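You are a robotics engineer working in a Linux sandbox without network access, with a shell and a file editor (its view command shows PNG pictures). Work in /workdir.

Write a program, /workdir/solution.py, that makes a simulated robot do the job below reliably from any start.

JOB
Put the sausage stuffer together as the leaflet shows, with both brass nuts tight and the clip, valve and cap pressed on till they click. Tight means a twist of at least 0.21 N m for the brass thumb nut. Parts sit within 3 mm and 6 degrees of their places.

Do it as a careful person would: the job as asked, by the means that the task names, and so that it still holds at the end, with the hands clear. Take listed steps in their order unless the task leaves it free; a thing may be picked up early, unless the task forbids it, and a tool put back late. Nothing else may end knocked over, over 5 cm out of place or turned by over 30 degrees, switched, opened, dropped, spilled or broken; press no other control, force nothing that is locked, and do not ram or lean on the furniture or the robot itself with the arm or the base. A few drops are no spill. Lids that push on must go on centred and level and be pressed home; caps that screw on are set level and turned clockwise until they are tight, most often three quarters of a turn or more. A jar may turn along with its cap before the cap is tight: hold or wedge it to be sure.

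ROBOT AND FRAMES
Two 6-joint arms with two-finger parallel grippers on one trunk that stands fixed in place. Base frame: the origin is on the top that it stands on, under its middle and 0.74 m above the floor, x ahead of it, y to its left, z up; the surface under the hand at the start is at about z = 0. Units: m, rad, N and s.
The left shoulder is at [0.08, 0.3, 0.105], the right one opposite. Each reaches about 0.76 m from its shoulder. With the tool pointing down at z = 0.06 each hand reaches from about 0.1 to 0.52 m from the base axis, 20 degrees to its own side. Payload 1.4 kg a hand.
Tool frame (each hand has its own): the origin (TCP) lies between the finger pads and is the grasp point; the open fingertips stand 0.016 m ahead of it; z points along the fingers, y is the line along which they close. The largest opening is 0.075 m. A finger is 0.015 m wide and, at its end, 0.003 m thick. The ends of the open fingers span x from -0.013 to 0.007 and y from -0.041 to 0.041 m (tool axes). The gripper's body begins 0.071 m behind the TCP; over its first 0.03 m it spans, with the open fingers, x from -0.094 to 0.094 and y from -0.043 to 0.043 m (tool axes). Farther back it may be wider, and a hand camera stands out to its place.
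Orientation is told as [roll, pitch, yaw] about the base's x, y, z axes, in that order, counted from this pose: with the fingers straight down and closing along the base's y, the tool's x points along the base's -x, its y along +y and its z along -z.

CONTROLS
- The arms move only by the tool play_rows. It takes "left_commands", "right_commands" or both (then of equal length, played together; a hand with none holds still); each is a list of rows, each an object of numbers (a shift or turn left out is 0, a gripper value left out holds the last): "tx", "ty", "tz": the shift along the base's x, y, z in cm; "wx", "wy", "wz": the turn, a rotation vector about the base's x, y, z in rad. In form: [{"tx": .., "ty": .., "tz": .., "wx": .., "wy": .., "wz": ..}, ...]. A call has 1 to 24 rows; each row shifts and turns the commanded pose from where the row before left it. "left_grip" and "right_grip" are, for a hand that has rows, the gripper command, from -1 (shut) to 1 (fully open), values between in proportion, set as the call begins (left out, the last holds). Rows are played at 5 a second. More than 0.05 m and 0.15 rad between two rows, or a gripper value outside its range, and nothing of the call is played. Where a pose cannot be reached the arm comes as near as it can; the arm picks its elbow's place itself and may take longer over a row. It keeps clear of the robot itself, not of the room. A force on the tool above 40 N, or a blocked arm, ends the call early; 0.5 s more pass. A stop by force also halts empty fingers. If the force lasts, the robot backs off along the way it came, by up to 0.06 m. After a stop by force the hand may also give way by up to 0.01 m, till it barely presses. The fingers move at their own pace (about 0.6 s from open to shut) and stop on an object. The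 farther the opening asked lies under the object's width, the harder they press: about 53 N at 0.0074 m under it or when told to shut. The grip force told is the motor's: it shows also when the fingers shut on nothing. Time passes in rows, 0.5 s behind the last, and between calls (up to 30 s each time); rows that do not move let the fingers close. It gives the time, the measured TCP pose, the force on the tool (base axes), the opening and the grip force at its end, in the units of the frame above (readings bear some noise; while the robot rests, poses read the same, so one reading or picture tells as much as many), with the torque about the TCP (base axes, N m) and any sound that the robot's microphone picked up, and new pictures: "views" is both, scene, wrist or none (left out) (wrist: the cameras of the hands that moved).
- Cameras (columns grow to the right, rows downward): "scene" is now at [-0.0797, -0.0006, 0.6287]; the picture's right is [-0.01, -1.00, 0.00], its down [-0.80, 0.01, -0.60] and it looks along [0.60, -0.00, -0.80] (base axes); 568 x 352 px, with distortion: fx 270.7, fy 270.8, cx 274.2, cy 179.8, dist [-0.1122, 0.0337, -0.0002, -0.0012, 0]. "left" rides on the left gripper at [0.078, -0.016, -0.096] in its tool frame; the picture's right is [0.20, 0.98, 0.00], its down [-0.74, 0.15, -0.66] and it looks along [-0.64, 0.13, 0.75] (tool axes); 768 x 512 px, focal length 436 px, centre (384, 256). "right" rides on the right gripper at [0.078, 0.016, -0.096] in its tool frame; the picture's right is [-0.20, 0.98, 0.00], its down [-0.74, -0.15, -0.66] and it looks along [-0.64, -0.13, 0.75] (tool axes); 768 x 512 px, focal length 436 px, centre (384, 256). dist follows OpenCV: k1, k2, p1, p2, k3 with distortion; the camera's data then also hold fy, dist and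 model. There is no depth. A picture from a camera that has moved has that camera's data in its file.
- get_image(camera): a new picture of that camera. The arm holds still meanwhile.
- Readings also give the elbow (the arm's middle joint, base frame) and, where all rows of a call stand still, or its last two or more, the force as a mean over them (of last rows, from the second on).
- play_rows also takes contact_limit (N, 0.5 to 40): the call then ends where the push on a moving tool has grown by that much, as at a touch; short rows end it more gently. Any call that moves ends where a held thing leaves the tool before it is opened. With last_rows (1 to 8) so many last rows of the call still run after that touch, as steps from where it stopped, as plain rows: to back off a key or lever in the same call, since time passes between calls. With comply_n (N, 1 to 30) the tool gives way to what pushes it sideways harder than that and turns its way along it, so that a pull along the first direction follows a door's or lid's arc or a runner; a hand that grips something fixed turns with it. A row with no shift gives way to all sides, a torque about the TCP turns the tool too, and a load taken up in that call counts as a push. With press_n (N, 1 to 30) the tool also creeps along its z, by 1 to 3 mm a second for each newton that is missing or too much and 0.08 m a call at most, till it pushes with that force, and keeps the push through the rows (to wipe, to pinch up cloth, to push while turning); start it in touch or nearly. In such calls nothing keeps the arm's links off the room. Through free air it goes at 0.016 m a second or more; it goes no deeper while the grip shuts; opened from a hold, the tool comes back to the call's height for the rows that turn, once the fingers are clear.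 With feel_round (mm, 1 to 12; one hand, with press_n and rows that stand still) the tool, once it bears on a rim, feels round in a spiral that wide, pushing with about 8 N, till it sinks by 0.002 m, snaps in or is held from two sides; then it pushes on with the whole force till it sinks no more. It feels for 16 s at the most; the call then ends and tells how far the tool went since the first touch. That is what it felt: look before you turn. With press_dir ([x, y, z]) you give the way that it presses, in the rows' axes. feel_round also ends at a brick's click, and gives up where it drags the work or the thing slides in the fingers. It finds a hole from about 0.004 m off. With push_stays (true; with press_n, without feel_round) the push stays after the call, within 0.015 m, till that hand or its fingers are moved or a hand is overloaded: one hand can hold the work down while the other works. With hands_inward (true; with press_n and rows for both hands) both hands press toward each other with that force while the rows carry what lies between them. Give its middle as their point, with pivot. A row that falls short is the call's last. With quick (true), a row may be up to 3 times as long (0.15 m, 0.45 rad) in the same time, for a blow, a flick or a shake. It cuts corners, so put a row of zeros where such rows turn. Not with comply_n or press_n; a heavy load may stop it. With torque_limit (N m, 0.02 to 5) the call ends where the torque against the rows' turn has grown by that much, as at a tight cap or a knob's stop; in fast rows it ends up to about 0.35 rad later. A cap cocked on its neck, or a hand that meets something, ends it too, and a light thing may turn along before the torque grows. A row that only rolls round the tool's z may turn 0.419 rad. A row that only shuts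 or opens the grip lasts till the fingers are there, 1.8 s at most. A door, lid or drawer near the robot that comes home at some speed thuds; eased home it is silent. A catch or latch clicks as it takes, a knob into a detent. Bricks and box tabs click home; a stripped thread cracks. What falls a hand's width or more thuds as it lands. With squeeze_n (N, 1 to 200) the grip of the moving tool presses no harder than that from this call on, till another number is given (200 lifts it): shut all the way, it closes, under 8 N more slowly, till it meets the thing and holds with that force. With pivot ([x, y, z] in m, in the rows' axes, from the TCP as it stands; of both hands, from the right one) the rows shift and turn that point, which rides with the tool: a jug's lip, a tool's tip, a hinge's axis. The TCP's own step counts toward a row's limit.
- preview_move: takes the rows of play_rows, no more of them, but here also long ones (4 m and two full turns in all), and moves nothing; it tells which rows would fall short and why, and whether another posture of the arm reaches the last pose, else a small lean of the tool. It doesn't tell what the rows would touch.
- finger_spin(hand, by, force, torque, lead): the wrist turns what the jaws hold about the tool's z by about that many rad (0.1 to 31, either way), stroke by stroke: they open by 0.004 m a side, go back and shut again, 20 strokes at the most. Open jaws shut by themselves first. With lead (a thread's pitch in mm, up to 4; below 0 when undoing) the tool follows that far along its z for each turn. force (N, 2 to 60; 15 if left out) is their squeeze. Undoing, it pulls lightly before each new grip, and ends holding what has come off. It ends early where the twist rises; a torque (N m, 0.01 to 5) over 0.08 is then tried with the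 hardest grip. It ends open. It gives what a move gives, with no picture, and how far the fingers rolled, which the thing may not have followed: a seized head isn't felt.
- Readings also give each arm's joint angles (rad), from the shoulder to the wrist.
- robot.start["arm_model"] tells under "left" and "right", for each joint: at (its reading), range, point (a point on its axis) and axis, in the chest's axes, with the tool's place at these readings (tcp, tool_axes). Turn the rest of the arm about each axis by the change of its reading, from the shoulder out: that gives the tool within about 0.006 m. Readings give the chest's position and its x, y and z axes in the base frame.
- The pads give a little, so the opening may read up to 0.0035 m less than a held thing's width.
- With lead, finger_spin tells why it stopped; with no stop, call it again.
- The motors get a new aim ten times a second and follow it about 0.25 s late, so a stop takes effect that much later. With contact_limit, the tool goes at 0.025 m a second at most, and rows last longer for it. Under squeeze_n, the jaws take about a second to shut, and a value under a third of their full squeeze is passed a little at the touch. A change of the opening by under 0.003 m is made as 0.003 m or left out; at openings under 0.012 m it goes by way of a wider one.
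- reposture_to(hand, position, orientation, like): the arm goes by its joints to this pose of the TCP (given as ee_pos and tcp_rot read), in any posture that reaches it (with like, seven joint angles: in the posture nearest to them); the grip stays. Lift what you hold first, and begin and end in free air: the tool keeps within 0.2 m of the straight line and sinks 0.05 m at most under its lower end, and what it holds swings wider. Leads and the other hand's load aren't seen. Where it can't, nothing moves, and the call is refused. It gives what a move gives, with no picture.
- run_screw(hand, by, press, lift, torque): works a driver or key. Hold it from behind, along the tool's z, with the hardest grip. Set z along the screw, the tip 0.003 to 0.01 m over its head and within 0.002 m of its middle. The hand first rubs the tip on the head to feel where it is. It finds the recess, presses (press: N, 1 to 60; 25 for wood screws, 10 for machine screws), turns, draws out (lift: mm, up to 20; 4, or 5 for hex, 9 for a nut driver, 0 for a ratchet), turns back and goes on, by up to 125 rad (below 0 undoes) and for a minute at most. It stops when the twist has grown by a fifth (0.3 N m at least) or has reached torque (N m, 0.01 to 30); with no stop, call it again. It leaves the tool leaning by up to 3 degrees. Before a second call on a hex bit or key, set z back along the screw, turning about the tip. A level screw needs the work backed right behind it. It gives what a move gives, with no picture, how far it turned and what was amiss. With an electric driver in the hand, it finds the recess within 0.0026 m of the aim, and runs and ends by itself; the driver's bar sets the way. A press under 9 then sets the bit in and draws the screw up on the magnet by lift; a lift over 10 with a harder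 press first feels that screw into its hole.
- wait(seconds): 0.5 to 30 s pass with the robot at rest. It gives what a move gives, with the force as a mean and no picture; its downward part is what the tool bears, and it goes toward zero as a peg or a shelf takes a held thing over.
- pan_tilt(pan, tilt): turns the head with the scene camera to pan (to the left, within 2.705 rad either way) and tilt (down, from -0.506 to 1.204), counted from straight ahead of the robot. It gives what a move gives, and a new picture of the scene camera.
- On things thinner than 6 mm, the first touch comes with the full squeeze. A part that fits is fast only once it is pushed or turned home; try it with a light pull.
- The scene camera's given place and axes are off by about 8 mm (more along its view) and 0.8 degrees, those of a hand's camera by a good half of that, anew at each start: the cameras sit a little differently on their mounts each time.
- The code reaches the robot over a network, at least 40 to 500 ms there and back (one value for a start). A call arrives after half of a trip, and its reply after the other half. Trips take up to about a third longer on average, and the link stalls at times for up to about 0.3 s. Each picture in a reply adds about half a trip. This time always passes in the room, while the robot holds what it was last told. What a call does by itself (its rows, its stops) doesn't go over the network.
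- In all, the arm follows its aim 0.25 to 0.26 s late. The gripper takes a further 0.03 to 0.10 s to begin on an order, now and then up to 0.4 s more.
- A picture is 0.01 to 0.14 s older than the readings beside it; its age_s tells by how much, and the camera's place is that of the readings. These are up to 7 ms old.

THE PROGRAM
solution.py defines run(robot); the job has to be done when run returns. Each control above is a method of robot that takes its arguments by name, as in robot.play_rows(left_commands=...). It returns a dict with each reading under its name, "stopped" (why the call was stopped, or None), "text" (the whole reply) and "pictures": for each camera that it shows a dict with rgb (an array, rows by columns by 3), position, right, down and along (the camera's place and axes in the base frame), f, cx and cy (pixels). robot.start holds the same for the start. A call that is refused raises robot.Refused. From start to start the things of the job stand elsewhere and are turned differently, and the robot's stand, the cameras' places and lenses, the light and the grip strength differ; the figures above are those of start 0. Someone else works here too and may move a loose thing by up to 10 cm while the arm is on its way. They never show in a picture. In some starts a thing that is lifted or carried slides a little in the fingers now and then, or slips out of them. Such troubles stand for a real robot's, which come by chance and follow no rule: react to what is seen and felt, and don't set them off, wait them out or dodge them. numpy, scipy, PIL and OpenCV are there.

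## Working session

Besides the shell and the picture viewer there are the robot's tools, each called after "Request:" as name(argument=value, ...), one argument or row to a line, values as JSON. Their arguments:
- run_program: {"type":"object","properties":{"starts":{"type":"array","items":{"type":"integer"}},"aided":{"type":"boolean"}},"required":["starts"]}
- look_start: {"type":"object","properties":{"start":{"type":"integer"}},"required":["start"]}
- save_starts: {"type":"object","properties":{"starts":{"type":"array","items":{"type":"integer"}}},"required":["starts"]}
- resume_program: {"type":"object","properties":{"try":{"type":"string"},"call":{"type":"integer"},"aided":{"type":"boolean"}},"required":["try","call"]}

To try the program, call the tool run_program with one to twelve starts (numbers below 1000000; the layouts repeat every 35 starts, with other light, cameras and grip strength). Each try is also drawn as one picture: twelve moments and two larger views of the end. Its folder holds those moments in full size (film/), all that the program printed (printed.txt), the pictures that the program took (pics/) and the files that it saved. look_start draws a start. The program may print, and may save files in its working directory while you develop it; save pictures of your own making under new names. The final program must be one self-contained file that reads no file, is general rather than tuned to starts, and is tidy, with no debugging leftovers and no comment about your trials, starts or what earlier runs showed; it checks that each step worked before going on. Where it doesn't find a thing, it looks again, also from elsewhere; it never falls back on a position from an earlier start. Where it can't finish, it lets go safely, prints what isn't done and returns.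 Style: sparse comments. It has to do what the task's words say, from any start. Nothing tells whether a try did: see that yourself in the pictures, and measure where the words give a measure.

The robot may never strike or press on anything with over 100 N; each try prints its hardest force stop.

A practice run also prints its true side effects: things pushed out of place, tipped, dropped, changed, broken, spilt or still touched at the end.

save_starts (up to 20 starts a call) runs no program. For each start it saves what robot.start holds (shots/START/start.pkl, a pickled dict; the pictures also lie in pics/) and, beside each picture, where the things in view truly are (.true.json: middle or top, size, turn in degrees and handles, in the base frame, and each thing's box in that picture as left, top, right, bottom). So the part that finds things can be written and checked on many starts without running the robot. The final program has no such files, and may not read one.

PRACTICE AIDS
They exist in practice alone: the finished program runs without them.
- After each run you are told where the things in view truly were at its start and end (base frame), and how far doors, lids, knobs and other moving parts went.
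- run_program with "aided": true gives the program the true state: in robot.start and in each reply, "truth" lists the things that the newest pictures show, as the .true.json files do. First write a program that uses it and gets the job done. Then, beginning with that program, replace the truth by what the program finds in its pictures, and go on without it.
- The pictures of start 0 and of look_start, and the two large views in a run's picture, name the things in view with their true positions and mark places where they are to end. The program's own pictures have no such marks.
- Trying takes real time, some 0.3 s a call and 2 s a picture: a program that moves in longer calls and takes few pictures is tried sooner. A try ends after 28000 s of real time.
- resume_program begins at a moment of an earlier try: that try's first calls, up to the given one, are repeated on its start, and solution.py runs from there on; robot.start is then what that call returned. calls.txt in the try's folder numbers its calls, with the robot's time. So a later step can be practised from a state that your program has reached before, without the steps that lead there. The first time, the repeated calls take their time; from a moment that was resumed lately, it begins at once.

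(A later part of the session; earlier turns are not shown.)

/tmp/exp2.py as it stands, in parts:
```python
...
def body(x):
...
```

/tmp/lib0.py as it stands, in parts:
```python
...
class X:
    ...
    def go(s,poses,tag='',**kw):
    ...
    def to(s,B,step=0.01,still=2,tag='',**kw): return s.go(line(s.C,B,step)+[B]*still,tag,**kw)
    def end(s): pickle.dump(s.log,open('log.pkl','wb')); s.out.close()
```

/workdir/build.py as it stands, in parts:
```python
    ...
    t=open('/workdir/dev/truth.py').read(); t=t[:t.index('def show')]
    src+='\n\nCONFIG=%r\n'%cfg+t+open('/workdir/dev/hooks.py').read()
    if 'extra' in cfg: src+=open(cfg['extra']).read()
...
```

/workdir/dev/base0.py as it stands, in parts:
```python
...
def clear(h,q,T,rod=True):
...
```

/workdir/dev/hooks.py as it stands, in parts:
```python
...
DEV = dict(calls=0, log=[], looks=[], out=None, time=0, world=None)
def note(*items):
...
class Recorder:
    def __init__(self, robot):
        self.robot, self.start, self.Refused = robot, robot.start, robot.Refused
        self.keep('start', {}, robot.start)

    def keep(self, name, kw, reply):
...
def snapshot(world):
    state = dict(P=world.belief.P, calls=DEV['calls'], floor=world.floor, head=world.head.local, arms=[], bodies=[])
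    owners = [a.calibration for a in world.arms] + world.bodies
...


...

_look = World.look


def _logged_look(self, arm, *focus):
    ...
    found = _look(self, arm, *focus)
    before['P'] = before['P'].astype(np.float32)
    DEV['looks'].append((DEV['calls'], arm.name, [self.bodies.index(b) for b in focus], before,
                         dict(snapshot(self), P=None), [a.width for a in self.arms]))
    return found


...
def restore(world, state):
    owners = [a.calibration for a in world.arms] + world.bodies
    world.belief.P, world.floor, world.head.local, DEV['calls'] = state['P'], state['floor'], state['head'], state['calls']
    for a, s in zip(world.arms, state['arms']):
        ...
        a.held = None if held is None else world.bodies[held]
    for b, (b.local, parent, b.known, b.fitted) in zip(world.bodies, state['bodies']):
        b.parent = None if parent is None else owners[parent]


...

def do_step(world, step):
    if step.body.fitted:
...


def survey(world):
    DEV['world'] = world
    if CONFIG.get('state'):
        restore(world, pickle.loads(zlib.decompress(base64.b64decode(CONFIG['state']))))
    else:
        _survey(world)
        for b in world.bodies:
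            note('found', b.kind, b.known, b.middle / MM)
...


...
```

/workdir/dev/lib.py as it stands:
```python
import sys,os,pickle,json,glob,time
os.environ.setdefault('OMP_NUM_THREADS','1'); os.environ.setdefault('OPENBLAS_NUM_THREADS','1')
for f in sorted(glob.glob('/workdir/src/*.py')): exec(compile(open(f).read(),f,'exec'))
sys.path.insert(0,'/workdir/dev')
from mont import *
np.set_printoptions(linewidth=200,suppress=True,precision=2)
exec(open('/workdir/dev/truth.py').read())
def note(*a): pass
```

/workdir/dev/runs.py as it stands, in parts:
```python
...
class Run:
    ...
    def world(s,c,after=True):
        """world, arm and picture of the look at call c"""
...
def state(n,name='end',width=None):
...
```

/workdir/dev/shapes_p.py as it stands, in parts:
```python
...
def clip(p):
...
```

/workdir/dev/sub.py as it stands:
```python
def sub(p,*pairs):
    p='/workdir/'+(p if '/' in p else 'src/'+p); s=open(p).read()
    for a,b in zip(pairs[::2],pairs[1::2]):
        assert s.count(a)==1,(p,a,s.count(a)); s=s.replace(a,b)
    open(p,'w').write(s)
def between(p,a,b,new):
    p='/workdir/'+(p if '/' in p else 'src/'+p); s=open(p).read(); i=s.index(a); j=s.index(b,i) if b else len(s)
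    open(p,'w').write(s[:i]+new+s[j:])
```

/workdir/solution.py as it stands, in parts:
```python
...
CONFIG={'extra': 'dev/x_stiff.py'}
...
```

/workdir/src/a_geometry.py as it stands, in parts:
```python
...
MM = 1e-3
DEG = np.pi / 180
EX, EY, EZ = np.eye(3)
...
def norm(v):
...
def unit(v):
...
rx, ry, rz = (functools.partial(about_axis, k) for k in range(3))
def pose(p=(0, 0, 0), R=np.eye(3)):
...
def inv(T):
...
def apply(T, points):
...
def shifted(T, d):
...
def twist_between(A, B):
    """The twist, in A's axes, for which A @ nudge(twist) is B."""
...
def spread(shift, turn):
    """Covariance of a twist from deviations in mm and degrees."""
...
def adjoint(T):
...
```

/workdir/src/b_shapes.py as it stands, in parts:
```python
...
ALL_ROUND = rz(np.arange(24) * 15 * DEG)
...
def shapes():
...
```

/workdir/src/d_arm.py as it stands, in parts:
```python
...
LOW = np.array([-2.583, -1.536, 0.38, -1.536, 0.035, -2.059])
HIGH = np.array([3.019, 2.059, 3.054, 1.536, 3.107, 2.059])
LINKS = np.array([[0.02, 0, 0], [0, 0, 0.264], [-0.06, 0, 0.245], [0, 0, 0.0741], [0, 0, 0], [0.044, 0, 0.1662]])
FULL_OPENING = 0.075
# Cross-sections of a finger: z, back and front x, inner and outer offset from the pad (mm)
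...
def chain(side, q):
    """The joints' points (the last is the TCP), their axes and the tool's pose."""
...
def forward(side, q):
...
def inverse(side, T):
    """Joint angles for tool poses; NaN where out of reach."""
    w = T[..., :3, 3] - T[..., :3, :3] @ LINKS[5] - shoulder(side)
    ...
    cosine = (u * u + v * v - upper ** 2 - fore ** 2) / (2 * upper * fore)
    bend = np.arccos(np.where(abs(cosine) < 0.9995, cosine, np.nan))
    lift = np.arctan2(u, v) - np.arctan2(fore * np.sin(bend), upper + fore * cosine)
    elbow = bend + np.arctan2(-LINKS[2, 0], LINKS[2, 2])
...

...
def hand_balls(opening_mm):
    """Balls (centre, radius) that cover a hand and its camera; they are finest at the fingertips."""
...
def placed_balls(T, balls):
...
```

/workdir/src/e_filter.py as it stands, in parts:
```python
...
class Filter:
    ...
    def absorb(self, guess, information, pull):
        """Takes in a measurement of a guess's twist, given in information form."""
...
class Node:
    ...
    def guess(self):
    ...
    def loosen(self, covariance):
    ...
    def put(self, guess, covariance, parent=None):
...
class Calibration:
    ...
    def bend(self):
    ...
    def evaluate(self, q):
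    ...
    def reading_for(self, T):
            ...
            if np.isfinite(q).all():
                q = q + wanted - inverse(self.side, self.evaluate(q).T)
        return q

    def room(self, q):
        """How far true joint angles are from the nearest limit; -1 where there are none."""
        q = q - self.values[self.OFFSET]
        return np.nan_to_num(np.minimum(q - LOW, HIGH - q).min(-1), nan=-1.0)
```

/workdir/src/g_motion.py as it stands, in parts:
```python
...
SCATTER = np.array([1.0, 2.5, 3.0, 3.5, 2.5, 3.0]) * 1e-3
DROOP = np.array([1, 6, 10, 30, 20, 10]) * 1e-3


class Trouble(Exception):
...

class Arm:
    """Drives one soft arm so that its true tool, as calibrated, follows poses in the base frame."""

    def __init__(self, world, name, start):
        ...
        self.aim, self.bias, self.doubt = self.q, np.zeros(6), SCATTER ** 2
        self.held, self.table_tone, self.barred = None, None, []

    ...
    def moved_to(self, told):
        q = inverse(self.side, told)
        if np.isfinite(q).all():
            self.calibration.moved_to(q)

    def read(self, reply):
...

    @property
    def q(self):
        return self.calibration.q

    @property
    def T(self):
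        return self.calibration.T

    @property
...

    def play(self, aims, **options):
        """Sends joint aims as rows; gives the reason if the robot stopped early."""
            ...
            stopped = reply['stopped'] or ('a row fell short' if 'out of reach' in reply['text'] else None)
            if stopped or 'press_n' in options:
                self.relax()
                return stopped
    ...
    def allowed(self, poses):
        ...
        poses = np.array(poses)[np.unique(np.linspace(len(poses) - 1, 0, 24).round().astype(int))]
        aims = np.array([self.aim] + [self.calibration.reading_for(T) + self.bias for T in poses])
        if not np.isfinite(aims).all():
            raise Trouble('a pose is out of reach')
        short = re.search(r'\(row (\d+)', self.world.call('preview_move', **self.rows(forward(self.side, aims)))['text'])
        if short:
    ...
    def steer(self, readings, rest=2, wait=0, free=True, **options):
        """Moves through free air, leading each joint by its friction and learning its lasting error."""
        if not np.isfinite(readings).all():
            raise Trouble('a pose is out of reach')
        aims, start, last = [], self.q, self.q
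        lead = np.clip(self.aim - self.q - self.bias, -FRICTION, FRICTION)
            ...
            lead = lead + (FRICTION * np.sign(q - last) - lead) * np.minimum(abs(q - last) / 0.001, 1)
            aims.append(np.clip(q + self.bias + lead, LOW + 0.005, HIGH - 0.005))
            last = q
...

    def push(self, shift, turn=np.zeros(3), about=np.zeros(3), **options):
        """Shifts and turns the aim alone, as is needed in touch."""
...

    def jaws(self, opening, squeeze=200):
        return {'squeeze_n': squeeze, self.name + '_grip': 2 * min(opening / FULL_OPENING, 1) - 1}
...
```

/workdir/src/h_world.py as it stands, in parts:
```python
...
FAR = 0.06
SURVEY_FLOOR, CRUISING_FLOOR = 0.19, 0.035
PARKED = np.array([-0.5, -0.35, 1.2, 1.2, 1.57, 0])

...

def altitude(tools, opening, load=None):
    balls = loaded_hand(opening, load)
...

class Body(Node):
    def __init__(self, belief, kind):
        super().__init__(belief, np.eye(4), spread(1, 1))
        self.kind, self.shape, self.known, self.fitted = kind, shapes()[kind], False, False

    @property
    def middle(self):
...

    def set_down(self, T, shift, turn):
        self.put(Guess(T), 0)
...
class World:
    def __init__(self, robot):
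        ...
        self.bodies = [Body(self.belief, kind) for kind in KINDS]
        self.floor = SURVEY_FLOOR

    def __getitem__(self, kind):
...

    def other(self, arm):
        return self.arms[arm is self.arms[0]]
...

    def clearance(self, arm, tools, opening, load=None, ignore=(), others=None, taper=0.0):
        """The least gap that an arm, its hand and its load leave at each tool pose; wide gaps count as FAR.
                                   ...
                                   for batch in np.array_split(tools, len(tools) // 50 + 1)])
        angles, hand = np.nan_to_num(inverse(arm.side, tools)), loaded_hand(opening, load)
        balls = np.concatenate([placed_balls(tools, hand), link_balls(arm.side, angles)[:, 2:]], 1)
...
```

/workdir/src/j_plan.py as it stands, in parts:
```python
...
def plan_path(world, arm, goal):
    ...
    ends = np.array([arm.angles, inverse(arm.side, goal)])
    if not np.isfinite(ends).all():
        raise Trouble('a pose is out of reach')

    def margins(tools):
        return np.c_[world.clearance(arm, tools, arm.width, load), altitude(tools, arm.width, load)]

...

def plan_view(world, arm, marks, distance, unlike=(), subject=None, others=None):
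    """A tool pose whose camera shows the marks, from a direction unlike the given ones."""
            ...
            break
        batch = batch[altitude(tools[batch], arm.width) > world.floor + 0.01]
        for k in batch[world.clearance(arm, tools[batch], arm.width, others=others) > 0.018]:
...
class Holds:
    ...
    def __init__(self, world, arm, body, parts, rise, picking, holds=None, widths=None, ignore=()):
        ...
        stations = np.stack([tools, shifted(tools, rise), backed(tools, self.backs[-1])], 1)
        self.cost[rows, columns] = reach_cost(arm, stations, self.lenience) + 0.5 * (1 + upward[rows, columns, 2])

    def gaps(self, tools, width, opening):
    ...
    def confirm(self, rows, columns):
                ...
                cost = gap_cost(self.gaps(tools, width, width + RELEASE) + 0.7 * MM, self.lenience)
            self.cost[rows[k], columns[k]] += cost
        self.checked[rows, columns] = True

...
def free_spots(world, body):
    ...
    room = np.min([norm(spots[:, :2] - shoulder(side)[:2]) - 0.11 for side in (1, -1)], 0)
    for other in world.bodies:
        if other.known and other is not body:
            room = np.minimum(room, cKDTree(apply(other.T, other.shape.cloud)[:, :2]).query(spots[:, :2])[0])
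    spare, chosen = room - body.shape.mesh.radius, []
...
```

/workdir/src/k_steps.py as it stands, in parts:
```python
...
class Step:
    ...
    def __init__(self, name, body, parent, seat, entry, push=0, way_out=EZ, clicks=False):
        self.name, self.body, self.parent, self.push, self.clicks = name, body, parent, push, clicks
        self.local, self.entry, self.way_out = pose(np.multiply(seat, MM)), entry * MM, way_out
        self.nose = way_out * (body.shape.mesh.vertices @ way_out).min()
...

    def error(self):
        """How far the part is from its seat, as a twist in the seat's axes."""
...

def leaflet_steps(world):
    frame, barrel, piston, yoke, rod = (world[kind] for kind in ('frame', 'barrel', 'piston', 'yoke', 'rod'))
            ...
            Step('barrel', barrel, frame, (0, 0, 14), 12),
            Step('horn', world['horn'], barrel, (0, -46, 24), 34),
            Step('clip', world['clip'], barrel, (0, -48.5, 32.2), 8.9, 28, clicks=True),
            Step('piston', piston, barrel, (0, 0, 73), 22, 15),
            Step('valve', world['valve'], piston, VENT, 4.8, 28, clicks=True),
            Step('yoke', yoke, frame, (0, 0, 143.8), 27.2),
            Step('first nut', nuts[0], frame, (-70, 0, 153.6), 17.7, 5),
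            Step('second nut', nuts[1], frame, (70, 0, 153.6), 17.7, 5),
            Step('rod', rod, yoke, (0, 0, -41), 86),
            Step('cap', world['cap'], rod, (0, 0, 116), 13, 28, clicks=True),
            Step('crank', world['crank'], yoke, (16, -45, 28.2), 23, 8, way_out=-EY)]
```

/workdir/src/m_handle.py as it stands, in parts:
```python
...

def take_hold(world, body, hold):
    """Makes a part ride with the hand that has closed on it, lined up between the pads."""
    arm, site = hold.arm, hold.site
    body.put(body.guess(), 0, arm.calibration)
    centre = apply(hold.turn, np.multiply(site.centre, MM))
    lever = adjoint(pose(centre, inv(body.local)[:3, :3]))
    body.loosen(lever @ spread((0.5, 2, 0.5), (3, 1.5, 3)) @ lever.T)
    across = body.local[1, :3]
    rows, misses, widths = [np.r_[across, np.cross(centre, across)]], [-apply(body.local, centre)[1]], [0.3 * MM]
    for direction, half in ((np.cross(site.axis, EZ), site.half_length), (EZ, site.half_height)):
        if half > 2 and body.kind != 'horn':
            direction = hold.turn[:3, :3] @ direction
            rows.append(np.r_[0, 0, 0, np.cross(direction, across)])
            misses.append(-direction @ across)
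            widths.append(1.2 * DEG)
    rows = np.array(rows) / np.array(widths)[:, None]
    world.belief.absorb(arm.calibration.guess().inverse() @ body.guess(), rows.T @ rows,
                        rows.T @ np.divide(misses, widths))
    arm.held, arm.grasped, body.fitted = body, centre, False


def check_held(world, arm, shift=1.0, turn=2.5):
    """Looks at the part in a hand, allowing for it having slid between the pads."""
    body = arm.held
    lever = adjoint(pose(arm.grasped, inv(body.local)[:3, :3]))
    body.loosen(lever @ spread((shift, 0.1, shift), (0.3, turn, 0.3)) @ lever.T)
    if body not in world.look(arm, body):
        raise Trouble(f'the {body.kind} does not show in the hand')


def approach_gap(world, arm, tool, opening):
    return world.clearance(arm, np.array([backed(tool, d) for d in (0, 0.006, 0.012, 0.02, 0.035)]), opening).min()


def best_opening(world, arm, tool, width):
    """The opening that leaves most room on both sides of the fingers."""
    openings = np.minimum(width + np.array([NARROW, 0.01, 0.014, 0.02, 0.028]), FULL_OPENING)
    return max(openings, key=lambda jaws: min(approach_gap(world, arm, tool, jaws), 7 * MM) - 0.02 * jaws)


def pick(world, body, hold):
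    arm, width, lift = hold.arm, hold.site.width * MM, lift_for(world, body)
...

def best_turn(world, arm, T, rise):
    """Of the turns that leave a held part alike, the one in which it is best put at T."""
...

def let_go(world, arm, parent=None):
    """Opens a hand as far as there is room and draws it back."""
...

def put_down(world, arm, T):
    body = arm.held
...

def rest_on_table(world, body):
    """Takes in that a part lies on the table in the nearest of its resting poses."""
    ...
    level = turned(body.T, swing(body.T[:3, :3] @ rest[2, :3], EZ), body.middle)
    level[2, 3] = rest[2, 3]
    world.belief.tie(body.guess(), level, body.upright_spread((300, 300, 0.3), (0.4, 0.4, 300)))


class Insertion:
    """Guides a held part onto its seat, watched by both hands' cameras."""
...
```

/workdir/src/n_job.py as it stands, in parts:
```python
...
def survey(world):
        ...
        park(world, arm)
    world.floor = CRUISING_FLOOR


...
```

```bash
cd /workdir; cat > /tmp/a.py <<'EOF'
exec(open('/workdir/dev/lib.py').read())
rec=pickle.load(open('/workdir/runs/020_start12/rec.pkl','rb'))
np.set_printoptions(precision=2)
for tilt in (0,30):
    L=[];Tq=[]
    for t,aim,q,F,M,s in rec:
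        if t!=tilt: continue
        p,a,T=chain(-1,q); J=np.cross(a,T[:3,3]-p[:6]); tau=-(J@F+a@M)
        L.append(aim-q); Tq.append(tau); print(t,((aim-q)*1e3).round(1),tau,F,(T[:3,3]*1e3).round(1),s)
    L=np.array(L);Tq=np.array(Tq)
    for j in range(6):
        A=np.c_[L[1:,j],np.ones(len(L)-1)]; c=np.linalg.lstsq(A,Tq[1:,j],rcond=None)[0]; print(j,c,np.std(A@c-Tq[1:,j]))
EOF
python3 /tmp/a.py
```

```text
0 [-0.9  4.5 -5.3  5.7  1.9 -4.9] [-0.31 -0.04 -0.17 -0.12  0.23 -0.06] [-1.3  0.2  0. ] [188.9 -74.4  17.5] None
0 [-3.   6.4 -0.3  1.7 -0.1 -6. ] [-0.16  1.04  0.16 -0.75  0.06 -0.02] [-1.7 -1.8  5.1] [188.6 -74.4  17.1] None
0 [ 1.2  9.4  4.  -1.6  4.9 -4.8] [-0.47  2.31  1.49 -0.7   0.28 -0.09] [-2.2 -0.1 10.1] [188.8 -74.7  16.8] None
0 [-2.4 10.5 10.7 -7.5  4.9 -5.5] [-0.14  4.01  4.09  0.11  0.17 -0.09] [ 1.1  3.4 15.8] [187.9 -74.3  16.6] None
0 [-1.4 15.  10.4 -8.7  5.  -5.4] [-0.25  5.4   5.12 -0.12  0.18 -0.11] [ 0.6  3.4 21.4] [187.6 -75.4  15.7] None
0 [  1.6  13.7  17.7 -10.6  18.9  -5. ] [-0.67  6.18  5.57 -0.39  0.38 -0.1 ] [-0.8  3.7 24.8] [188.5 -77.1  14.8] None
0 [ -0.9  12.   16.7 -35.5  21.   -5.7] [-0.21  5.16  4.11 -0.82  0.19 -0.07] [-0.6  0.8 21.4] [189.1 -74.6  16.2] None
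0 [ 1.6 12.7 18.7 -9.6 -1.3 14.6] [-0.12  6.25  5.54 -0.45  0.03  0.1 ] [ 1.2  2.2 25.1] [187.1 -76.3  14.6] None
0 [ -1.    9.8  10.9 -21.4  17.9 -15.1] [-0.24  4.48  4.92  0.48  0.13 -0.07] [ 1.7  5.  17. ] [189.6 -74.7  16.6] None
0 [  3.3  10.8   6.9 -16.6  -4.4  -6.8] [ 0.18  4.17  4.5   0.39 -0.13 -0.06] [ 2.6  3.7 15.9] [188.5 -74.2  16.8] None
0 [ -1.3  10.2  17.  -12.4  32.6 -23.7] [-0.9   5.41  4.74 -0.42  0.65 -0.28] [-2.4  3.6 21.7] [189.7 -75.1  16.2] None
0 [  0.2  12.   18.2  -3.8   2.3 -15.2] [ 0.31  5.68  5.07 -0.36 -0.12 -0.09] [ 1.8  1.7 22.7] [187.4 -76.7  15.2] None
0 [  0.4   9.6  18.9 -13.1  14.1  11.2] [-0.3   5.37  4.97 -0.2   0.22  0.04] [ 0.7  2.9 21.3] [189.1 -75.1  16.4] None
0 [  1.7  12.5  10.2 -17.6  -4.1   9.3] [ 0.04  5.18  5.05 -0.05 -0.02  0.04] [ 2.1  3.1 20.6] [187.7 -74.1  16.4] None
0 [-0.1 12.  12.  -5.6 -1.5  6. ] [-0.18  4.55  4.46  0.02  0.08  0.02] [ 1.2  3.1 17.9] [188.1 -74.6  16.5] None
0 [ -1.2  14.2  12.6 -36.4  19.6   9.2] [-0.14  5.2   4.23 -0.78  0.11  0.08] [ 0.2  0.7 21.6] [189.  -74.2  16.3] None
0 [33.69 -0.21] 0.2851580723323777
1 [487.33  -0.86] 0.876246627793944
2 [208.52   1.7 ] 0.8669646962167794
3 [ 3.46 -0.22] 0.3943362340130108
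4 [13.75  0.03] 0.11788002436067199
5 [ 7.94 -0.02] 0.03904717902898887
30 [ 0.6 -2.   2.2 -6.1  0.4 -1.8] [-0.22 -0.14  0.17  0.21  0.13 -0.08] [-0.2  1.6 -0.9] [189.2 -42.6  17.3] None
30 [-2.2  6.9  1.3  7.4 -1.9 -2.5] [-0.04  2.11  2.69  0.85  0.04 -0.01] [0.3 0.9 7.8] [188.6 -42.8  16.7] None
30 [-1.5 12.6  4.9 15.5 -1.4 -1.9] [ 0.03  2.76  1.67 -0.29  0.04 -0.03] [-2.7 -5.6 12.3] [188.6 -43.2  16.2] None
30 [-0.4 10.4 12.3 20.7  0.2 -1. ] [-0.35  4.78  4.33  0.53  0.24 -0.08] [-3.3 -3.8 20. ] [188.5 -43.6  14.5] None
30 [-0.  16.1 10.5 34.3 -0.5 -2.4] [-0.24  5.32  4.78  0.65  0.1  -0.04] [-3.3 -4.5 22. ] [188.2 -44.6  12.8] None
30 [-0.6 15.8 15.  29.8 11.5  9.5] [-0.48  5.59  3.88 -0.16  0.27 -0.01] [-6.  -8.5 24.3] [188.8 -45.1  12.6] None
30 [ -0.1  12.6  14.   29.1 -22.2  17.4] [ 0.57  5.1   4.91  0.88 -0.3   0.12] [ 0.2 -4.5 20.6] [186.4 -43.7  13.1] None
30 [  1.5  19.3  11.7  35.4 -26.5  -7. ] [-0.12  6.63  5.91  0.73  0.05 -0.11] [-3.9 -6.  27.8] [186.  -45.   11.6] None
30 [ -0.   16.7  18.9  39.9  25.9 -14.3] [-0.29  6.5   5.12  0.29  0.26 -0.16] [-5.4 -7.9 27.5] [188.9 -45.3  12.3] None
30 [ -1.7  13.4  11.3  19.   -1.4 -10.8] [ 0.29  3.88  2.77 -0.07 -0.12 -0.  ] [-2.2 -6.6 16.8] [187.1 -43.7  13.8] None
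30 [ -0.6  20.5   9.3  26.6 -11.2 -11.6] [ 0.19  6.05  4.13 -0.24 -0.1  -0.06] [ -4.8 -10.5  26.6] [186.7 -44.3  12.4] None
30 [-1.  18.4  4.5 36.8 12.6 -4.8] [0.06 5.63 5.25 0.82 0.05 0.01] [-2.  -4.8 23.2] [187.9 -44.8  12.7] None
30 [ 1.  13.3  6.4 17.3 -3.4 -3.1] [-0.06  4.11  2.76 -0.21  0.07 -0.01] [-3.7 -7.1 18. ] [187.3 -43.2  14.4] None
30 [-1.9 18.5 13.3 40.  32.   4.1] [-1.05  6.35  5.84  0.9   0.6  -0.09] [-5.8 -3.8 26. ] [189.1 -45.5  12.4] None
30 [-3.3 21.6 10.  41.8 27.  -3.6] [-0.23  6.7   5.76  0.59  0.2   0.02] [-4.1 -7.  28.3] [188.1 -46.1  11.6] None
30 [ 3.  17.4 10.2 44.5  6.1  9.8] [-0.49  6.24  4.75  0.18  0.27  0.02] [-5.8 -8.2 26.6] [188.4 -45.3  12.2] None
0 [-10.27  -0.15] 0.3682625385463378
1 [303.7    0.45] 0.7013272114324526
2 [146.79   2.8 ] 1.0878956656397683
3 [12.47 -0.  ] 0.4192519234799562
4 [9.54 0.08] 0.1319361868318456
5 [ 4.88 -0.02] 0.04936789306204522
```

```bash
cd /workdir; cat > /tmp/e.py <<'EOF'
exec(open('/workdir/dev/sub.py').read())
sub('d_arm.py',
 '"""Joint angles for tool poses; NaN where out of reach."""','"""Joint angles for tool poses; out of reach, the elbow lies beyond its limits."""',
 '    bend = np.arccos(np.where(abs(cosine) < 0.9995, cosine, np.nan))\n',
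 '    bend = np.arccos(np.clip(cosine, -1, 1)) - np.sqrt(2 * np.maximum(cosine - 1, 0))\n',
 'HIGH = np.array([3.019, 2.059, 3.054, 1.536, 3.107, 2.059])\n',
 'HIGH = np.array([3.019, 2.059, 3.054, 1.536, 3.107, 2.059])\nSTRETCH = np.array([0, 0, 0.1, 0, 0, 0])\n')
sub('e_filter.py',
 '''            if np.isfinite(q).all():
                q = q + wanted - inverse(self.side, self.evaluate(q).T)
''','''            q = q + wanted - inverse(self.side, self.evaluate(q).T)
''',
 '''"""How far true joint angles are from the nearest limit; -1 where there are none."""''','''"""How far true joint angles are from the nearest limit."""''',
 'return np.nan_to_num(np.minimum(q - LOW, HIGH - q).min(-1), nan=-1.0)','return np.minimum(q - LOW - STRETCH, HIGH - q).min(-1)')
sub('g_motion.py',
 'DROOP = np.array([1, 6, 10, 30, 20, 10]) * 1e-3\n','DROOP = np.array([1, 6, 10, 30, 20, 10]) * 1e-3\nSTIFFNESS = np.array([250, 300, 300, 30, 22, 12])\n',
 '''class Arm:
''','''def within_limits(q):
    if np.maximum(LOW - q, q - HIGH).max() > 0.12:
        raise Trouble('a pose is out of reach')
    return np.clip(q, LOW + 0.005, HIGH - 0.005)


class Arm:
''',
 '''        q = inverse(self.side, told)
        if np.isfinite(q).all():
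            self.calibration.moved_to(q)
''','''        self.calibration.moved_to(inverse(self.side, told))
''',
 '''        aims = np.array([self.aim] + [self.calibration.reading_for(T) + self.bias for T in poses])
        if not np.isfinite(aims).all():
            raise Trouble('a pose is out of reach')
''','''        aims = within_limits(np.array([self.aim] + [self.calibration.reading_for(T) + self.bias for T in poses]))
''',
 '''        if not np.isfinite(readings).all():
            raise Trouble('a pose is out of reach')
        aims, start''','''        aims, start''',
 'aims.append(np.clip(q + self.bias + lead, LOW + 0.005, HIGH - 0.005))','aims.append(within_limits(q + self.bias + lead))',
 "self.held, self.table_tone, self.barred = None, None, []","self.held, self.grasped, self.held_width, self.table_tone, self.barred = None, None, 0, None, []")
between('g_motion.py','    def push(self','    def jaws(self','''    def lean(self, base, force, point):
        """Offsets the aim so that the joints' springs push a point of the tool with a force, and no other way."""
        points, axes, T = chain(self.side, self.q)
        aim = base + np.cross(axes, apply(T, point) - points[:6]) @ force / STIFFNESS
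        return self.play([np.clip(q, LOW + 0.005, HIGH - 0.005) for q in ((self.aim + aim) / 2, aim, aim, aim)])

''')
sub('j_plan.py',
 '''    if not np.isfinite(ends).all():
        raise Trouble('a pose is out of reach')
''','''    within_limits(ends[1])
''',
 'altitude(tools, arm.width, load)]','world.altitude(tools, arm.width, load)]',
 'batch[altitude(tools[batch], arm.width)','batch[world.altitude(tools[batch], arm.width)',
 '''        self.cost[rows, columns] = reach_cost(arm, stations, self.lenience) + 0.5 * (1 + upward[rows, columns, 2])
''','''        self.cost[rows, columns] = (reach_cost(arm, stations, self.lenience) + 0.5 * (1 + upward[rows, columns, 2])
                                    + mishap_cost(world, tools))
''',
 '''            self.cost[rows[k], columns[k]] += cost
''','''            self.cost[rows[k], columns[k]] += cost + clutter_cost(self.world, tools, width)
''',
 '''def plan_view(''','''def clutter_cost(world, tools, opening):
    return np.clip(-world.altitude(tools, opening) / 0.003, 0, 8)


def mishap_cost(world, tools):
    """A cost for tool poses like those at which something went wrong before."""
    cost = np.zeros(len(tools))
    for T in world.mishaps:
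        apart = norm(tools[:, :3, 3] - T[:3, 3]) / 0.03, norm((tools[:, :3, :3] - T[:3, :3]).reshape(-1, 9)) / 0.6
        cost += 2 * np.exp(-apart[0] ** 2 - apart[1] ** 2)
    return cost


def plan_view(''',
 '''    for other in world.bodies:
        if other.known and other is not body:
            room = np''','''    room = np.minimum(room, ground_value(ndimage.distance_transform_edt(world.relief == 0) * GROUND_CELL, spots) - 0.02)
    for other in world.bodies:
        if other.known and other is not body:
            room = np''')
between('h_world.py','def altitude(','class Body(','''def ground_value(grid, points):
    cells = np.clip(np.round((points[..., :2] - GROUND[0, 0, :2]) / GROUND_CELL), 0, np.array(grid.shape) - 1).astype(int)
    return grid[cells[..., 0], cells[..., 1]]


''')
sub('h_world.py',
 'SURVEY_FLOOR, CRUISING_FLOOR = 0.19, 0.035\n','''CRUISING_FLOOR, CLUTTER_HEIGHT, GROUND_CELL = 0.035, 0.032, 0.01
GROUND = np.stack(np.meshgrid(np.arange(0, 80), np.arange(-75, 76), 0, indexing='ij'), -1)[:, :, 0] * GROUND_CELL
''',
 '        self.floor = SURVEY_FLOOR\n','        self.relief, self.mishaps = np.zeros(GROUND.shape[:2]), []\n',
 '''    def other(self, arm):''','''    @property
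    def floor(self):
        """How high the hands keep on their ways: above all that has not been found."""
        heights = [body.shape.corners[:, 2].max() + 0.02 for body in self.bodies
                   if not body.known and body.kind != 'leaflet']
        return max([CRUISING_FLOOR, *heights])

    def other(self, arm):''',
 'angles, hand = np.nan_to_num(inverse(arm.side, tools)), loaded_hand','angles, hand = inverse(arm.side, tools), loaded_hand',
 '''    def clearance(self''','''    def altitude(self, tools, opening, load=None):
        """How far a hand and its load are above the table and its clutter."""
        balls = placed_balls(tools, loaded_hand(opening, load))
        return (balls[..., 2] - balls[..., 3] - ground_value(self.relief, balls)).min(-1)

    def clearance(self''',
 '''        self.kind, self.shape, self.known, self.fitted = kind, shapes()[kind], False, False
''','''        self.kind, self.shape, self.known, self.fitted = kind, shapes()[kind], False, False
        self.origin = None
''',
 '''    def set_down(self''','''    def lose(self):
        self.put(self.guess(), 0)
        self.known = False

    def set_down(self''')
EOF
python3 /tmp/e.py; grep -n "isfinite\|nan" src/*.py
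```

```text
src/j_plan.py:116:    order = np.argsort(cost)[:np.isfinite(cost).sum()]
src/j_plan.py:225:        order = np.argsort(total)[:min(24, np.isfinite(total).sum())]
```

```bash
cd /workdir; for r in 019_start12 019_start3 019_start5 019_start9; do echo $r; grep -h "look \|=====" runs/$r/log.txt | grep -B1 "=====" | grep look | cut -d' ' -f3-; done; grep -h "heard" runs/019*/log.txt | cut -c1-150
```

```text
019_start12
look drip pan [0.6 0.2 -0.6 | 0.3 0.0 -0.2]
look barrel [0.2 0.6 -1.0 | 0.1 -0.2 -0.4]
look horn [0.1 -0.2 -1.6 | -0.1 -0.7 0.2]
look clip [0.0 -0.3 0.8 | 0.5 -0.1 -0.6]
look piston [-0.7 -0.1 0.3 | -0.1 -0.2 1.1]
look valve [1.8 3.7 -5.5 | 3.3 5.3 -0.0]
look yoke [-0.1 0.6 0.4 | 0.0 -0.3 -0.1]
019_start3
look drip pan [-0.0 0.4 -0.2 | 0.2 0.0 0.3]
look barrel [0.0 0.6 -0.2 | 0.3 -0.2 -0.5]
look horn [0.3 0.2 -2.0 | 1.0 0.7 -0.3]
look clip [0.1 0.1 0.5 | 1.1 0.6 0.0]
look piston [0.4 -0.1 -0.1 | -0.0 0.2 -2.3]
look valve [4.2 7.6 -0.3 | 6.9 -0.1 -0.0]
look yoke [0.3 -0.8 1.6 | 0.2 -0.0 -0.0]
019_start5
look drip pan [-0.1 -0.1 -1.0 | 0.2 0.1 0.4]
look barrel [0.5 -1.3 -0.8 | -0.1 -0.1 -0.6]
look horn [-0.2 0.3 -0.2 | 1.2 -0.4 0.6]
look clip [0.1 -0.3 0.3 | 1.0 -0.3 -0.4]
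look piston [0.5 0.3 0.1 | -0.3 0.2 -1.0]
look valve [-0.1 1.8 -0.9 | -0.0 0.9 -0.0]
look yoke [1.1 0.5 1.1 | 0.3 -0.0 0.4]
019_start9
look drip pan [1.8 -0.1 1.0 | 0.1 -2.3 -0.2]
look barrel [0.2 0.1 -0.7 | 0.2 -0.4 -0.6]
look horn [0.7 0.6 0.7 | -1.6 0.4 -0.5]
look clip [-0.1 0.9 1.4 | 1.7 0.4 0.0]
#236 437s    reply: heard: snap
#403 704s    reply: heard: snap
#222 367s    reply: heard: snap
#237 400s    reply: heard: snap
#361 644s    reply: heard: snap
#219 364s    reply: heard: snap
```

```bash
cd /workdir; cat > /tmp/e.py <<'EOF'
exec(open('/workdir/dev/sub.py').read())
sub('g_motion.py',
'''    def play(self, aims''','''    @property
    def empty(self):
        return self.width < min(0.45 * self.held_width, 4 * MM)

    def play(self, aims''')
between('k_steps.py','    def error(self):','def leaflet_steps','''    @property
    def turn(self):
        """Of the turns that leave the part alike, the one that it has on its seat."""
        alike = self.body.shape.alike
        return alike[np.einsum('nij,ij->n', alike[:, :3, :3], (inv(self.seat) @ self.body.T)[:3, :3]).argmax()]

    def error(self):
        """How far the part is from its seat, as a twist in the seat's axes."""
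        twist = twist_between(self.seat, self.body.T @ inv(self.turn))
        twist[5] *= not self.body.shape.round
        return twist

    @property
    def dip(self):
        return min(self.entry - 1.5 * MM, 4 * MM)

    @property
    def engaged(self):
        error = self.error()
        return (norm(np.cross(error[:3], self.way_out)) < 5 * MM and norm(error[3:]) < 15 * DEG
                and -6 * MM < self.height < self.entry - 0.6 * self.dip)

    def seated(self, shift=2.5 * MM, turn=5 * DEG):
        error = self.error()
        return norm(np.cross(error[:3], self.way_out)) < shift and self.height < shift and norm(error[3:]) < turn


''')
sub('k_steps.py',
"""        self.name, self.body, self.parent, self.push, self.clicks = name, body, parent, push, clicks
""","""        self.name, self.body, self.parent, self.push, self.clicks = name, body, parent, push, clicks
""","8.9, 28, clicks","8.9, 32, clicks","4.8, 28, clicks","4.8, 32, clicks","13, 28, clicks","13, 32, clicks",
"(0, 0, 73), 22, 15)","(0, 0, 73), 22, 12)","(-70, 0, 153.6), 17.7, 5)","(-70, 0, 153.6), 17.7)","(70, 0, 153.6), 17.7, 5)","(70, 0, 153.6), 17.7)",
"(0, -46, 24)","(0, -46, 23.3)")
between('m_handle.py','def take_hold','def approach_gap','''def take_hold(world, body, hold):
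    """Makes a part ride with the hand that has closed on it, lined up between the pads."""
    arm, site = hold.arm, hold.site
    body.origin = body.T if body.parent is None else body.origin
    body.put(body.guess(), 0, arm.calibration)
    centre = apply(hold.turn, np.multiply(site.centre, MM))
    lever = adjoint(pose(centre, inv(body.local)[:3, :3]))
    body.loosen(lever @ spread((0.5, 2, 0.5), (3, 1.5, 3)) @ lever.T)
    across = body.local[1, :3]
    rows, misses, widths = [np.r_[across, np.cross(centre, across)]], [-apply(body.local, centre)[1]], [0.3 * MM]
    for direction, half in ((np.cross(site.axis, EZ), site.half_length), (EZ, site.half_height)):
        if half > 2 and body.kind != 'horn':
            direction = hold.turn[:3, :3] @ direction
            rows.append(np.r_[0, 0, 0, np.cross(direction, across)])
            misses.append(-direction @ across)
            widths.append(1.2 * DEG)
    rows = np.array(rows) / np.array(widths)[:, None]
    world.belief.absorb(arm.calibration.guess().inverse() @ body.guess(), rows.T @ rows,
                        rows.T @ np.divide(misses, widths))
    arm.held, arm.grasped, arm.held_width = body, centre, arm.width
    arm.changed_load()


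def allow_sliding(arm, shift, turn):
    lever = adjoint(pose(arm.grasped, inv(arm.held.local)[:3, :3]))
    arm.held.loosen(lever @ spread((shift, 0.1, shift), (0.2 * turn, turn, 0.2 * turn)) @ lever.T)


def check_held(world, arm, shift=1.0, turn=2.5):
    """Looks at the part in a hand, allowing for it having slid between the pads."""
    for scale in (1, 6):
        if arm.empty:
            raise Trouble(f'the {arm.held.kind} has slipped out')
        allow_sliding(arm, scale * shift, scale * turn)
        if arm.held in world.look(arm, arm.held):
            return
    raise Trouble(f'the {arm.held.kind} does not show in the hand')


''')
between('m_handle.py','def pick(','def best_turn','''def reach_round(world, body, hold, onward):
    """Puts the open fingers round a part, correcting the aim from ever closer looks."""
    arm, planned = hold.arm, body.T @ hold.tool
    park(world, world.other(arm))
    opening = best_opening(world, arm, planned, hold.site.width * MM)
    travel(world, arm, backed(planned, APPROACH), [planned, shifted(planned, onward)], **arm.jaws(opening))
    for distance in (NEAR, 0.012):
        body.loosen(body.upright_spread((0.7, 0.7, 0.1), (0.1, 0.1, 1)))
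        if body not in world.look(arm, body):
            raise Missing(body)
        goal = body.T @ hold.tool
        note('pick', body.kind, twist_between(planned, goal), 'opening', opening / MM)
        if (norm(goal[:3, 3] - planned[:3, 3]) > 10 * MM or norm(twist_between(planned, goal)[3:]) > 15 * DEG
                or approach_gap(world, arm, goal, opening) < 0.3 * MM or reach_cost(arm, goal[None], 1) == np.inf):
            raise Trouble(f'the {body.kind} lies otherwise than planned for')
        arm.settle(backed(goal, distance), within=distance / 8, tries=2, **({} if distance == NEAR else GENTLY))
    arm.glide(goal, 0.004, **GENTLY)
    arm.settle(goal, within=1.3 * MM, tries=2, **GENTLY)
    note('at grasp', arm.miss(goal, np.zeros(3)) @ goal[:3, :3] / MM)
    if norm(arm.miss(goal, np.zeros(3))) > 3 * MM:
        world.mishaps.append(goal)
        raise Trouble(f'the fingers did not get round the {body.kind}')
    return opening


def grasp(world, body, hold, onward):
    arm, opening = hold.arm, reach_round(world, body, hold, onward)
    arm.grip(0)
    note('width', arm.width / MM, hold.site.width)
    if not -4.5 < arm.width / MM - hold.site.width < 2.5 or arm.width < 1 * MM:
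        arm.grip(opening)
        world.mishaps.append(arm.T)
        raise Trouble(f'the fingers did not close on the {body.kind}')
    take_hold(world, body, hold)


def pick(world, body, hold):
    arm, lift = hold.arm, lift_for(world, body)
    grasp(world, body, hold, lift)
    stopped = arm.glide(shifted(arm.T, lift), 0.006)
    if stopped:
        raise Trouble(f'the {body.kind} did not come up: {stopped}')
    check_held(world, arm, 0.5, 2)


def best_place(world, arm, places, rise):
    """Of some poses for a held part, the index of the one that it is best put at."""
    ends = Holds(world, arm, arm.held, places, rise, False, inv(arm.held.local)[None], np.array([arm.width]))
    rows = cheapest(0, ends)[2]
    if rows is None:
        raise Trouble(f'the {arm.held.kind} cannot be put there as it is held')
    return rows[0]


''')
between('m_handle.py','def best_turn','def let_go','')
between('m_handle.py','def put_down','def rest_on_table','''def put_down(world, arm, places):
    """Stands the held part on the best of some free places."""
    body = arm.held
    places = (places[:, None] @ body.shape.alike).reshape(-1, 4, 4)
    T = places[best_place(world, arm, places, 0.03 * EZ)]
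    world.mishaps.append(T @ inv(body.local))
    travel(world, arm, shifted(T, 0.03 * EZ) @ inv(body.local))
    check_held(world, arm)
    arm.settle(shifted(T, 0.006 * EZ) @ inv(body.local), within=1.5 * MM)
    arm.glide(shifted(T, -0.001 * EZ) @ inv(body.local), 0.003, contact_limit=8)
    note('put down', (body.T - T)[:3, 3] / MM)
    if norm(body.middle - apply(T, body.shape.mesh.centre)) > 6 * MM:
        arm.glide(shifted(arm.T, 0.025 * EZ))
        raise Trouble(f'something is in the way of the {body.kind}')
    world.mishaps.pop()
    let_go(world, arm)
    body.loosen(body.upright_spread((1.5, 1.5, 1), 3))
    rest_on_table(world, body)
    if body not in world.look(arm, body):
        raise Missing(body)


''')
sub('m_handle.py',"    level[2, 3] = rest[2, 3]\n","    level[2, 3] = rest[2, 3] + 0.01 * (level[2, 3] - rest[2, 3] > 0.006)\n")
between('m_handle.py','class Insertion',None,'''def watch(world, arm, step, way):
    """Brings the other hand's camera to where it shows a seat from the side, clear of a hand's way."""
    observer, mouth = world.other(arm), apply(step.seat, step.nose) + step.entry * step.out
    marks = np.r_[marks_of(step.body)[::2], mouth + 0.012 * ALL_ROUND[::3, 0]]
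    watched = go_and_see(world, observer, marks, 0.22, unlike=[mouth - arm.camera.T[:3, 3]], subject=step.body,
                         others=[arm.T, *way])
    if watched and not arm.allowed(way):
        travel(world, observer, shifted(observer.T, 0.05 * unit(observer.camera.T[:3, 3] - mouth)))
        arm.barred.clear()
    return watched


class Insertion:
    """Guides a held part onto its seat, watched by both hands' cameras."""

    def __init__(self, world, arm, step):
        self.world, self.arm, self.step, self.body = world, arm, step, step.body
        self.watched, self.clicks_before, alike = False, world.clicks, step.body.shape.alike
        self.turn = step.turn if step.engaged else alike[best_place(world, arm, step.seat @ alike, step.rise)]

    def goal(self, height):
        return shifted(self.step.seat @ self.turn, height * self.step.out) @ inv(self.body.local)

    @property
    def nose(self):
        return apply(self.body.local @ inv(self.turn), self.step.nose)

    @property
    def clicked(self):
        return self.step.clicks and self.world.clicks > self.clicks_before

    def look(self):
        if self.arm.held and self.arm.empty:
            raise Trouble(f'the {self.body.kind} has slipped out')
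        cameras = (self.arm, self.world.other(self.arm))[:1 + self.watched]
        seen = [self.body in self.world.look(arm, self.body, self.step.parent) for arm in cameras]
        note('look', self.step.name, self.step.error())
        return any(seen)

    def touched(self):
        self.arm.calibration.bend()
        allow_sliding(self.arm, 0.3, 1)
        self.look()

    def hover(self):
        way = [self.goal(0), backed(self.goal(0), 0.04)]
        if not self.step.engaged:
            travel(self.world, self.arm, self.goal(self.step.entry + 0.012), way)
        check_held(self.world, self.arm)
        self.watched = watch(self.world, self.arm, self.step, way)

    def enter(self):
        """Lines the part up and lowers it a little way in; after some misses it feels for the opening."""
        arm, step = self.arm, self.step
        for attempt in range(6):
            arm.settle(self.goal(step.entry + 0.007), self.nose, 2 * MM, 2)
            self.look()
            arm.glide(self.goal(step.entry + 0.003), 0.002)
            self.look()
            stopped = arm.glide(self.goal(step.entry - step.dip - 2 * MM), 0.0015, contact_limit=7)
            self.touched()
            note('probe', bool(stopped), 'in by', (step.entry - step.height) / MM)
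            if attempt % 3 == 2 and not (step.engaged or self.clicked):
                arm.play([arm.aim] * 3, press_n=8, feel_round=3, press_dir=list(-step.out))
                self.touched()
                note('felt', step.error())
            if step.engaged or self.clicked:
                return
        raise Trouble(f'the {self.body.kind} does not go in')

    def slide(self):
        for _ in range(3):
            before = self.step.height
            if self.clicked:
                break
            stopped = self.arm.glide(self.goal(-1.5 * MM), 0.003, contact_limit=10)
            self.touched()
            note('slid', bool(stopped))
            if self.step.height < 2 * MM or self.step.height > before - 2 * MM or self.body.kind == 'nut':
                break

    def press(self):
        """Pushes harder and harder, up to the step's force or a click."""
        arm, step, base = self.arm, self.step, self.arm.aim
        if self.clicked or not step.push:
            return
        for force in np.arange(6, 1.4 * step.push, 5):
            stopped = arm.lean(base, -force * step.out, self.nose)
            note('pressed', force, arm.force, step.error())
            if stopped or self.clicked or arm.force @ step.out > step.push:
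                break
        arm.relax()
        self.touched()

    def withdraw(self):
        self.arm.glide(self.goal(self.step.entry + 0.01), 0.003, contact_limit=15)

    @property
    def home(self):
        return self.clicked if self.step.clicks else self.step.height < (12 if self.body.kind == 'nut' else 3) * MM

    def run(self):
        """Gives whether the part is seen, or was heard, to be on its seat once the hand has let go."""
        step = self.step
        self.hover()
        for again in (True, False):
            if not step.engaged:
                try:
                    self.enter()
                except Trouble:
                    self.world.mishaps.append(self.goal(0))
                    self.withdraw()
                    raise
            self.slide()
            self.press()
            if self.home or not again:
                break
            self.withdraw()
        let_go(self.world, self.arm, step.parent)
        self.body.loosen(self.body.upright_spread((0.5, 0.5, 2), 1))
        if self.clicked:
            self.body.put(step.parent.guess() @ (step.local @ self.turn), spread(0.5, 1), step.parent)
        if not self.look() and not self.clicked:
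            raise Missing(self.body)
        return self.clicked if step.clicks else step.seated()


class Screwing:
    """Turns a nut down its post in strokes about the upright, with the hand leaning as it has to."""

    TURNS = rz(-np.arange(48) * 7.5 * DEG)
    OPENING, SQUEEZE, STOP, TIGHT = 0.038, 16, 0.45, 0.3

    def __init__(self, world, step):
        self.world, self.step, self.nut = world, step, step.body
        self.arm, self.tools = self.longest_stroke()

    def on_axis(self, height):
        return shifted(self.step.seat, height * self.step.out)

    def longest_stroke(self):
        """The arm and the tool poses, in the seat's frame, of the best clockwise stroke."""
        world, grasps, options = self.world, grasps_of(self.nut.shape), []
        leans = np.round(np.arctan2(grasps.poses[:, 1, 2], -grasps.poses[:, 2, 2]) / DEG)
        lowest = placed_balls(grasps.poses, hand_balls(30))[..., 2].min(1)
        for arm, lean in itertools.product(world.arms, np.unique(leans[abs(leans) < 75])):
            usable = np.flatnonzero((leans == lean) & (lowest > 3 * MM))
            if not len(usable):
                continue
            k = usable[grasps.costs[usable].argmin()]
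            tools = pose(R=self.TURNS) @ grasps.poses[k]
            placed, parked = self.on_axis(0) @ tools, [forward(-arm.side, PARKED)]
            good = arm.calibration.room(inverse(arm.side, np.stack([placed, shifted(placed, 0.012 * EZ)]))).min(0) > 0.1
            good &= mishap_cost(world, placed) < 1.5
            if good.any():
                good[good] = world.clearance(arm, placed[good], self.OPENING, ignore=[self.nut], others=parked,
                                             taper=30) > 2 * MM
            runs = ndimage.label(np.tile(good, 2))[0]
            if runs.any():
                run = np.flatnonzero(runs == np.bincount(runs)[1:].argmax() + 1)[:24] % len(tools)
                options.append((len(run) - 0.7 * grasps.costs[k], arm, tools[run]))
                note('stroke option', arm.name, lean, len(run), grasps.costs[k])
        if not options or max(len(option[2]) for option in options) < 5:
            raise Trouble('there is no room to turn the nut')
        return max(options, key=lambda option: option[0])[1:]

    def stroke(self, height, first):
        """Grips and turns once; gives the share of the stroke that was made and the twist at its end."""
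        arm, tools = self.arm, self.on_axis(height) @ self.tools
        if not first:
            now = np.argmin([norm(twist_between(arm.T, T)[3:]) for T in tools])
            if arm.follow(shifted(np.r_[tools[now:0:-1], tools[:1]], 1 * MM * EZ), wait=2, **arm.jaws(self.OPENING)):
                raise Trouble('the hand was stopped on its way back round the nut')
            arm.settle(tools[0], within=2 * MM, tries=2)
        arm.grip(0, self.SQUEEZE)
        if abs(arm.width - 0.0275) > 3 * MM:
            raise Trouble('the fingers did not close on the nut')
        twist = []
        stopped = arm.follow(shifted(tools, -1 * MM * EZ), free=False, torque_limit=self.STOP, report=twist)
        now = np.argmin([norm(twist_between(arm.T, T)[3:]) for T in tools])
        note('turned', now, len(tools), bool(stopped), 'torque', twist, 'force', arm.force, 'width', arm.width / MM)
        return stopped, twist[0][2]

    def run(self):
        world, arm, step = self.world, self.arm, self.step
        site = self.nut.shape.sites[0]
        self.nut.put(step.parent.guess() @ (inv(step.parent.T) @ self.on_axis(step.height)), spread(0.5, 0.5), step.parent)
        reach_round(world, self.nut, Hold(arm, self.tools[0], site, np.eye(4)), 0 * EZ)
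        watched = watch(world, arm, step, self.on_axis(0) @ self.tools[::2])
        tight = 0
        for count in range(int(CONFIG.get('strokes', 60))):
            stopped, twist = self.stroke(max(step.height, 0), not count)
            if count % 2 or stopped:
                self.nut.loosen(spread((0.1, 0.1, 0.7), 0.1))
                arm.calibration.bend()
                world.look(world.other(arm) if watched else arm, self.nut, step.parent)
                note('look', step.error(), [t['centre'] + [t['yaw']] for t in DEV['reply'].get('truth', []) if 'nut' in t['name']])
            tight = tight + 1 if twist > self.TIGHT and step.height < 2.5 * MM else 0
            if tight == 3:
                break
        arm.grip(self.OPENING)
        arm.glide(backed(arm.T, 0.04), 0.006)
        return tight >= 2
''')
sub('g_motion.py','''    def play(self, aims, **options):''','''    def play(self, aims, report=None, **options):''',
'''            if stopped or 'press_n' in options:
''','''            if report is not None:
                report[:] = [self.torque]
            if stopped or 'press_n' in options:
''')
between('n_job.py','def do_step',None,'''def clear_hands(world):
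    """Leaves both hands empty and off the work, whatever went wrong."""
    for arm in world.arms:
        body = arm.held
        if body and arm.empty:
            body.lose()
            arm.held = None
        elif body:
            arm.glide(shifted(arm.T, lift_for(world, body)), 0.005, **GENTLY)
            spots = resting_poses(body.shape, free_spots(world, body), body.shape.rests)
            put_down(world, arm, np.r_[spots, [body.origin]])
        if world.clearance(arm, arm.T[None], arm.width)[0] < 0.01 or world.altitude(arm.T[None], arm.width)[0] < 0.02:
            arm.glide(backed(arm.T, 0.03), 0.006, **GENTLY)


def advance(world, step):
    """Makes one move toward a step; gives whether the step is done."""
    clear_hands(world)
    for body in (step.parent, step.body):
        if not body.known:
            search(world, body)
    if step.body.kind == 'nut' and step.engaged:
        return Screwing(world, step).run()
    move = plan_move(world, step.body, step.seat, step.rise)
    if move is None:
        raise Trouble(f'there is no way to take the {step.name}')
    note('move', move.body.kind, move.hold.arm.name, move.stopover is not None)
    if move.stopover is not None:
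        pick(world, move.body, move.hold)
        put_down(world, move.hold.arm, move.stopover[None])
        return False
    if step.engaged:
        grasp(world, step.body, move.hold, step.rise)
    else:
        pick(world, step.body, move.hold)
    return Insertion(world, move.hold.arm, step).run() and step.body.kind != 'nut'


def do_step(world, step):
    setbacks = 0
    for _ in range(20):
        try:
            if advance(world, step):
                step.body.fitted = True
                return
        except Trouble as trouble:
            note('TROUBLE', trouble)
            setbacks += 1
            if setbacks == int(CONFIG.get('setbacks', 10)):
                raise
            if isinstance(trouble, Missing):
                trouble.body.lose()
    raise Trouble(f'the {step.name} would not stay on its seat')


def search(world, body):
    raise KeyboardInterrupt


def run(robot):
    world = World(robot)
    survey(world)
    for step in leaflet_steps(world):
        do_step(world, step)
''')
sub('n_job.py',"    world.floor = CRUISING_FLOOR\n","")
sub('dev/hooks.py',"floor=world.floor, ","relief=world.relief, ",
"world.belief.P, world.floor, world.head.local, DEV['calls'] = state['P'], state['floor'], state['head'], state['calls']",
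"world.belief.P, world.relief, world.head.local, DEV['calls'] = state['P'], state.get('relief', world.relief), state['head'], state['calls']",
"    before['P'] = before['P'].astype(np.float32)\n","    before['P'], before['relief'] = before['P'].astype(np.float32), world_relief(self)\n",
"dict(snapshot(self), P=None)","dict(snapshot(self), P=None, relief=before['relief'])",
"_look = World.look\n","_look = World.look\nworld_relief = lambda w: w.relief\n",
"    for b, (b.local, parent","    for b, (b.local, parent")
EOF
python3 /tmp/e.py; ./build.py truth=1 strokes=40 setbacks=3 "state=runs/019_start12/state_0467_first_nut.pkl"; sed -n 460,470p runs/019_start12/calls.txt | cut -c1-150; head -3 runs/019_start12/calls.txt | cut -c1-200
```

```text
resume at call 467 runs/019_start12/state_0467_first_nut.pkl
460 787.2 s get_image
461 788.8 s play_rows
462 791.8 s play_rows
463 792.2 s get_image
464 793.0 s get_image
465 793.7 s preview_move
466 799.3 s play_rows
467 800.4 s play_rows
468 802.0 s preview_move
469 802.3 s preview_move
470 808.0 s play_rows
1 2.3 s preview_move
2 6.7 s play_rows
3 6.9 s preview_move
```

```bash
cd /workdir; cat > /tmp/e.py <<'EOF'
exec(open('/workdir/dev/sub.py').read())
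sub('dev/hooks.py',"""        self.keep('start', {}, robot.start)
""","""        if CONFIG.get('state'):
            left, right = robot.get_image(camera='left'), robot.get_image(camera='right')
            self.start = dict(right, pictures={**left['pictures'], **right['pictures']})
        self.keep('start', {}, self.start)
""","""CONFIG['state']))))
""","""CONFIG['state']))))
        DEV['calls'] += 2
""")
EOF
python3 /tmp/e.py; ./build.py truth=1 strokes=40 setbacks=3 "stop=second nut" "state=runs/019_start12/state_0467_first_nut.pkl"
```

```text
resume at call 467 runs/019_start12/state_0467_first_nut.pkl
```

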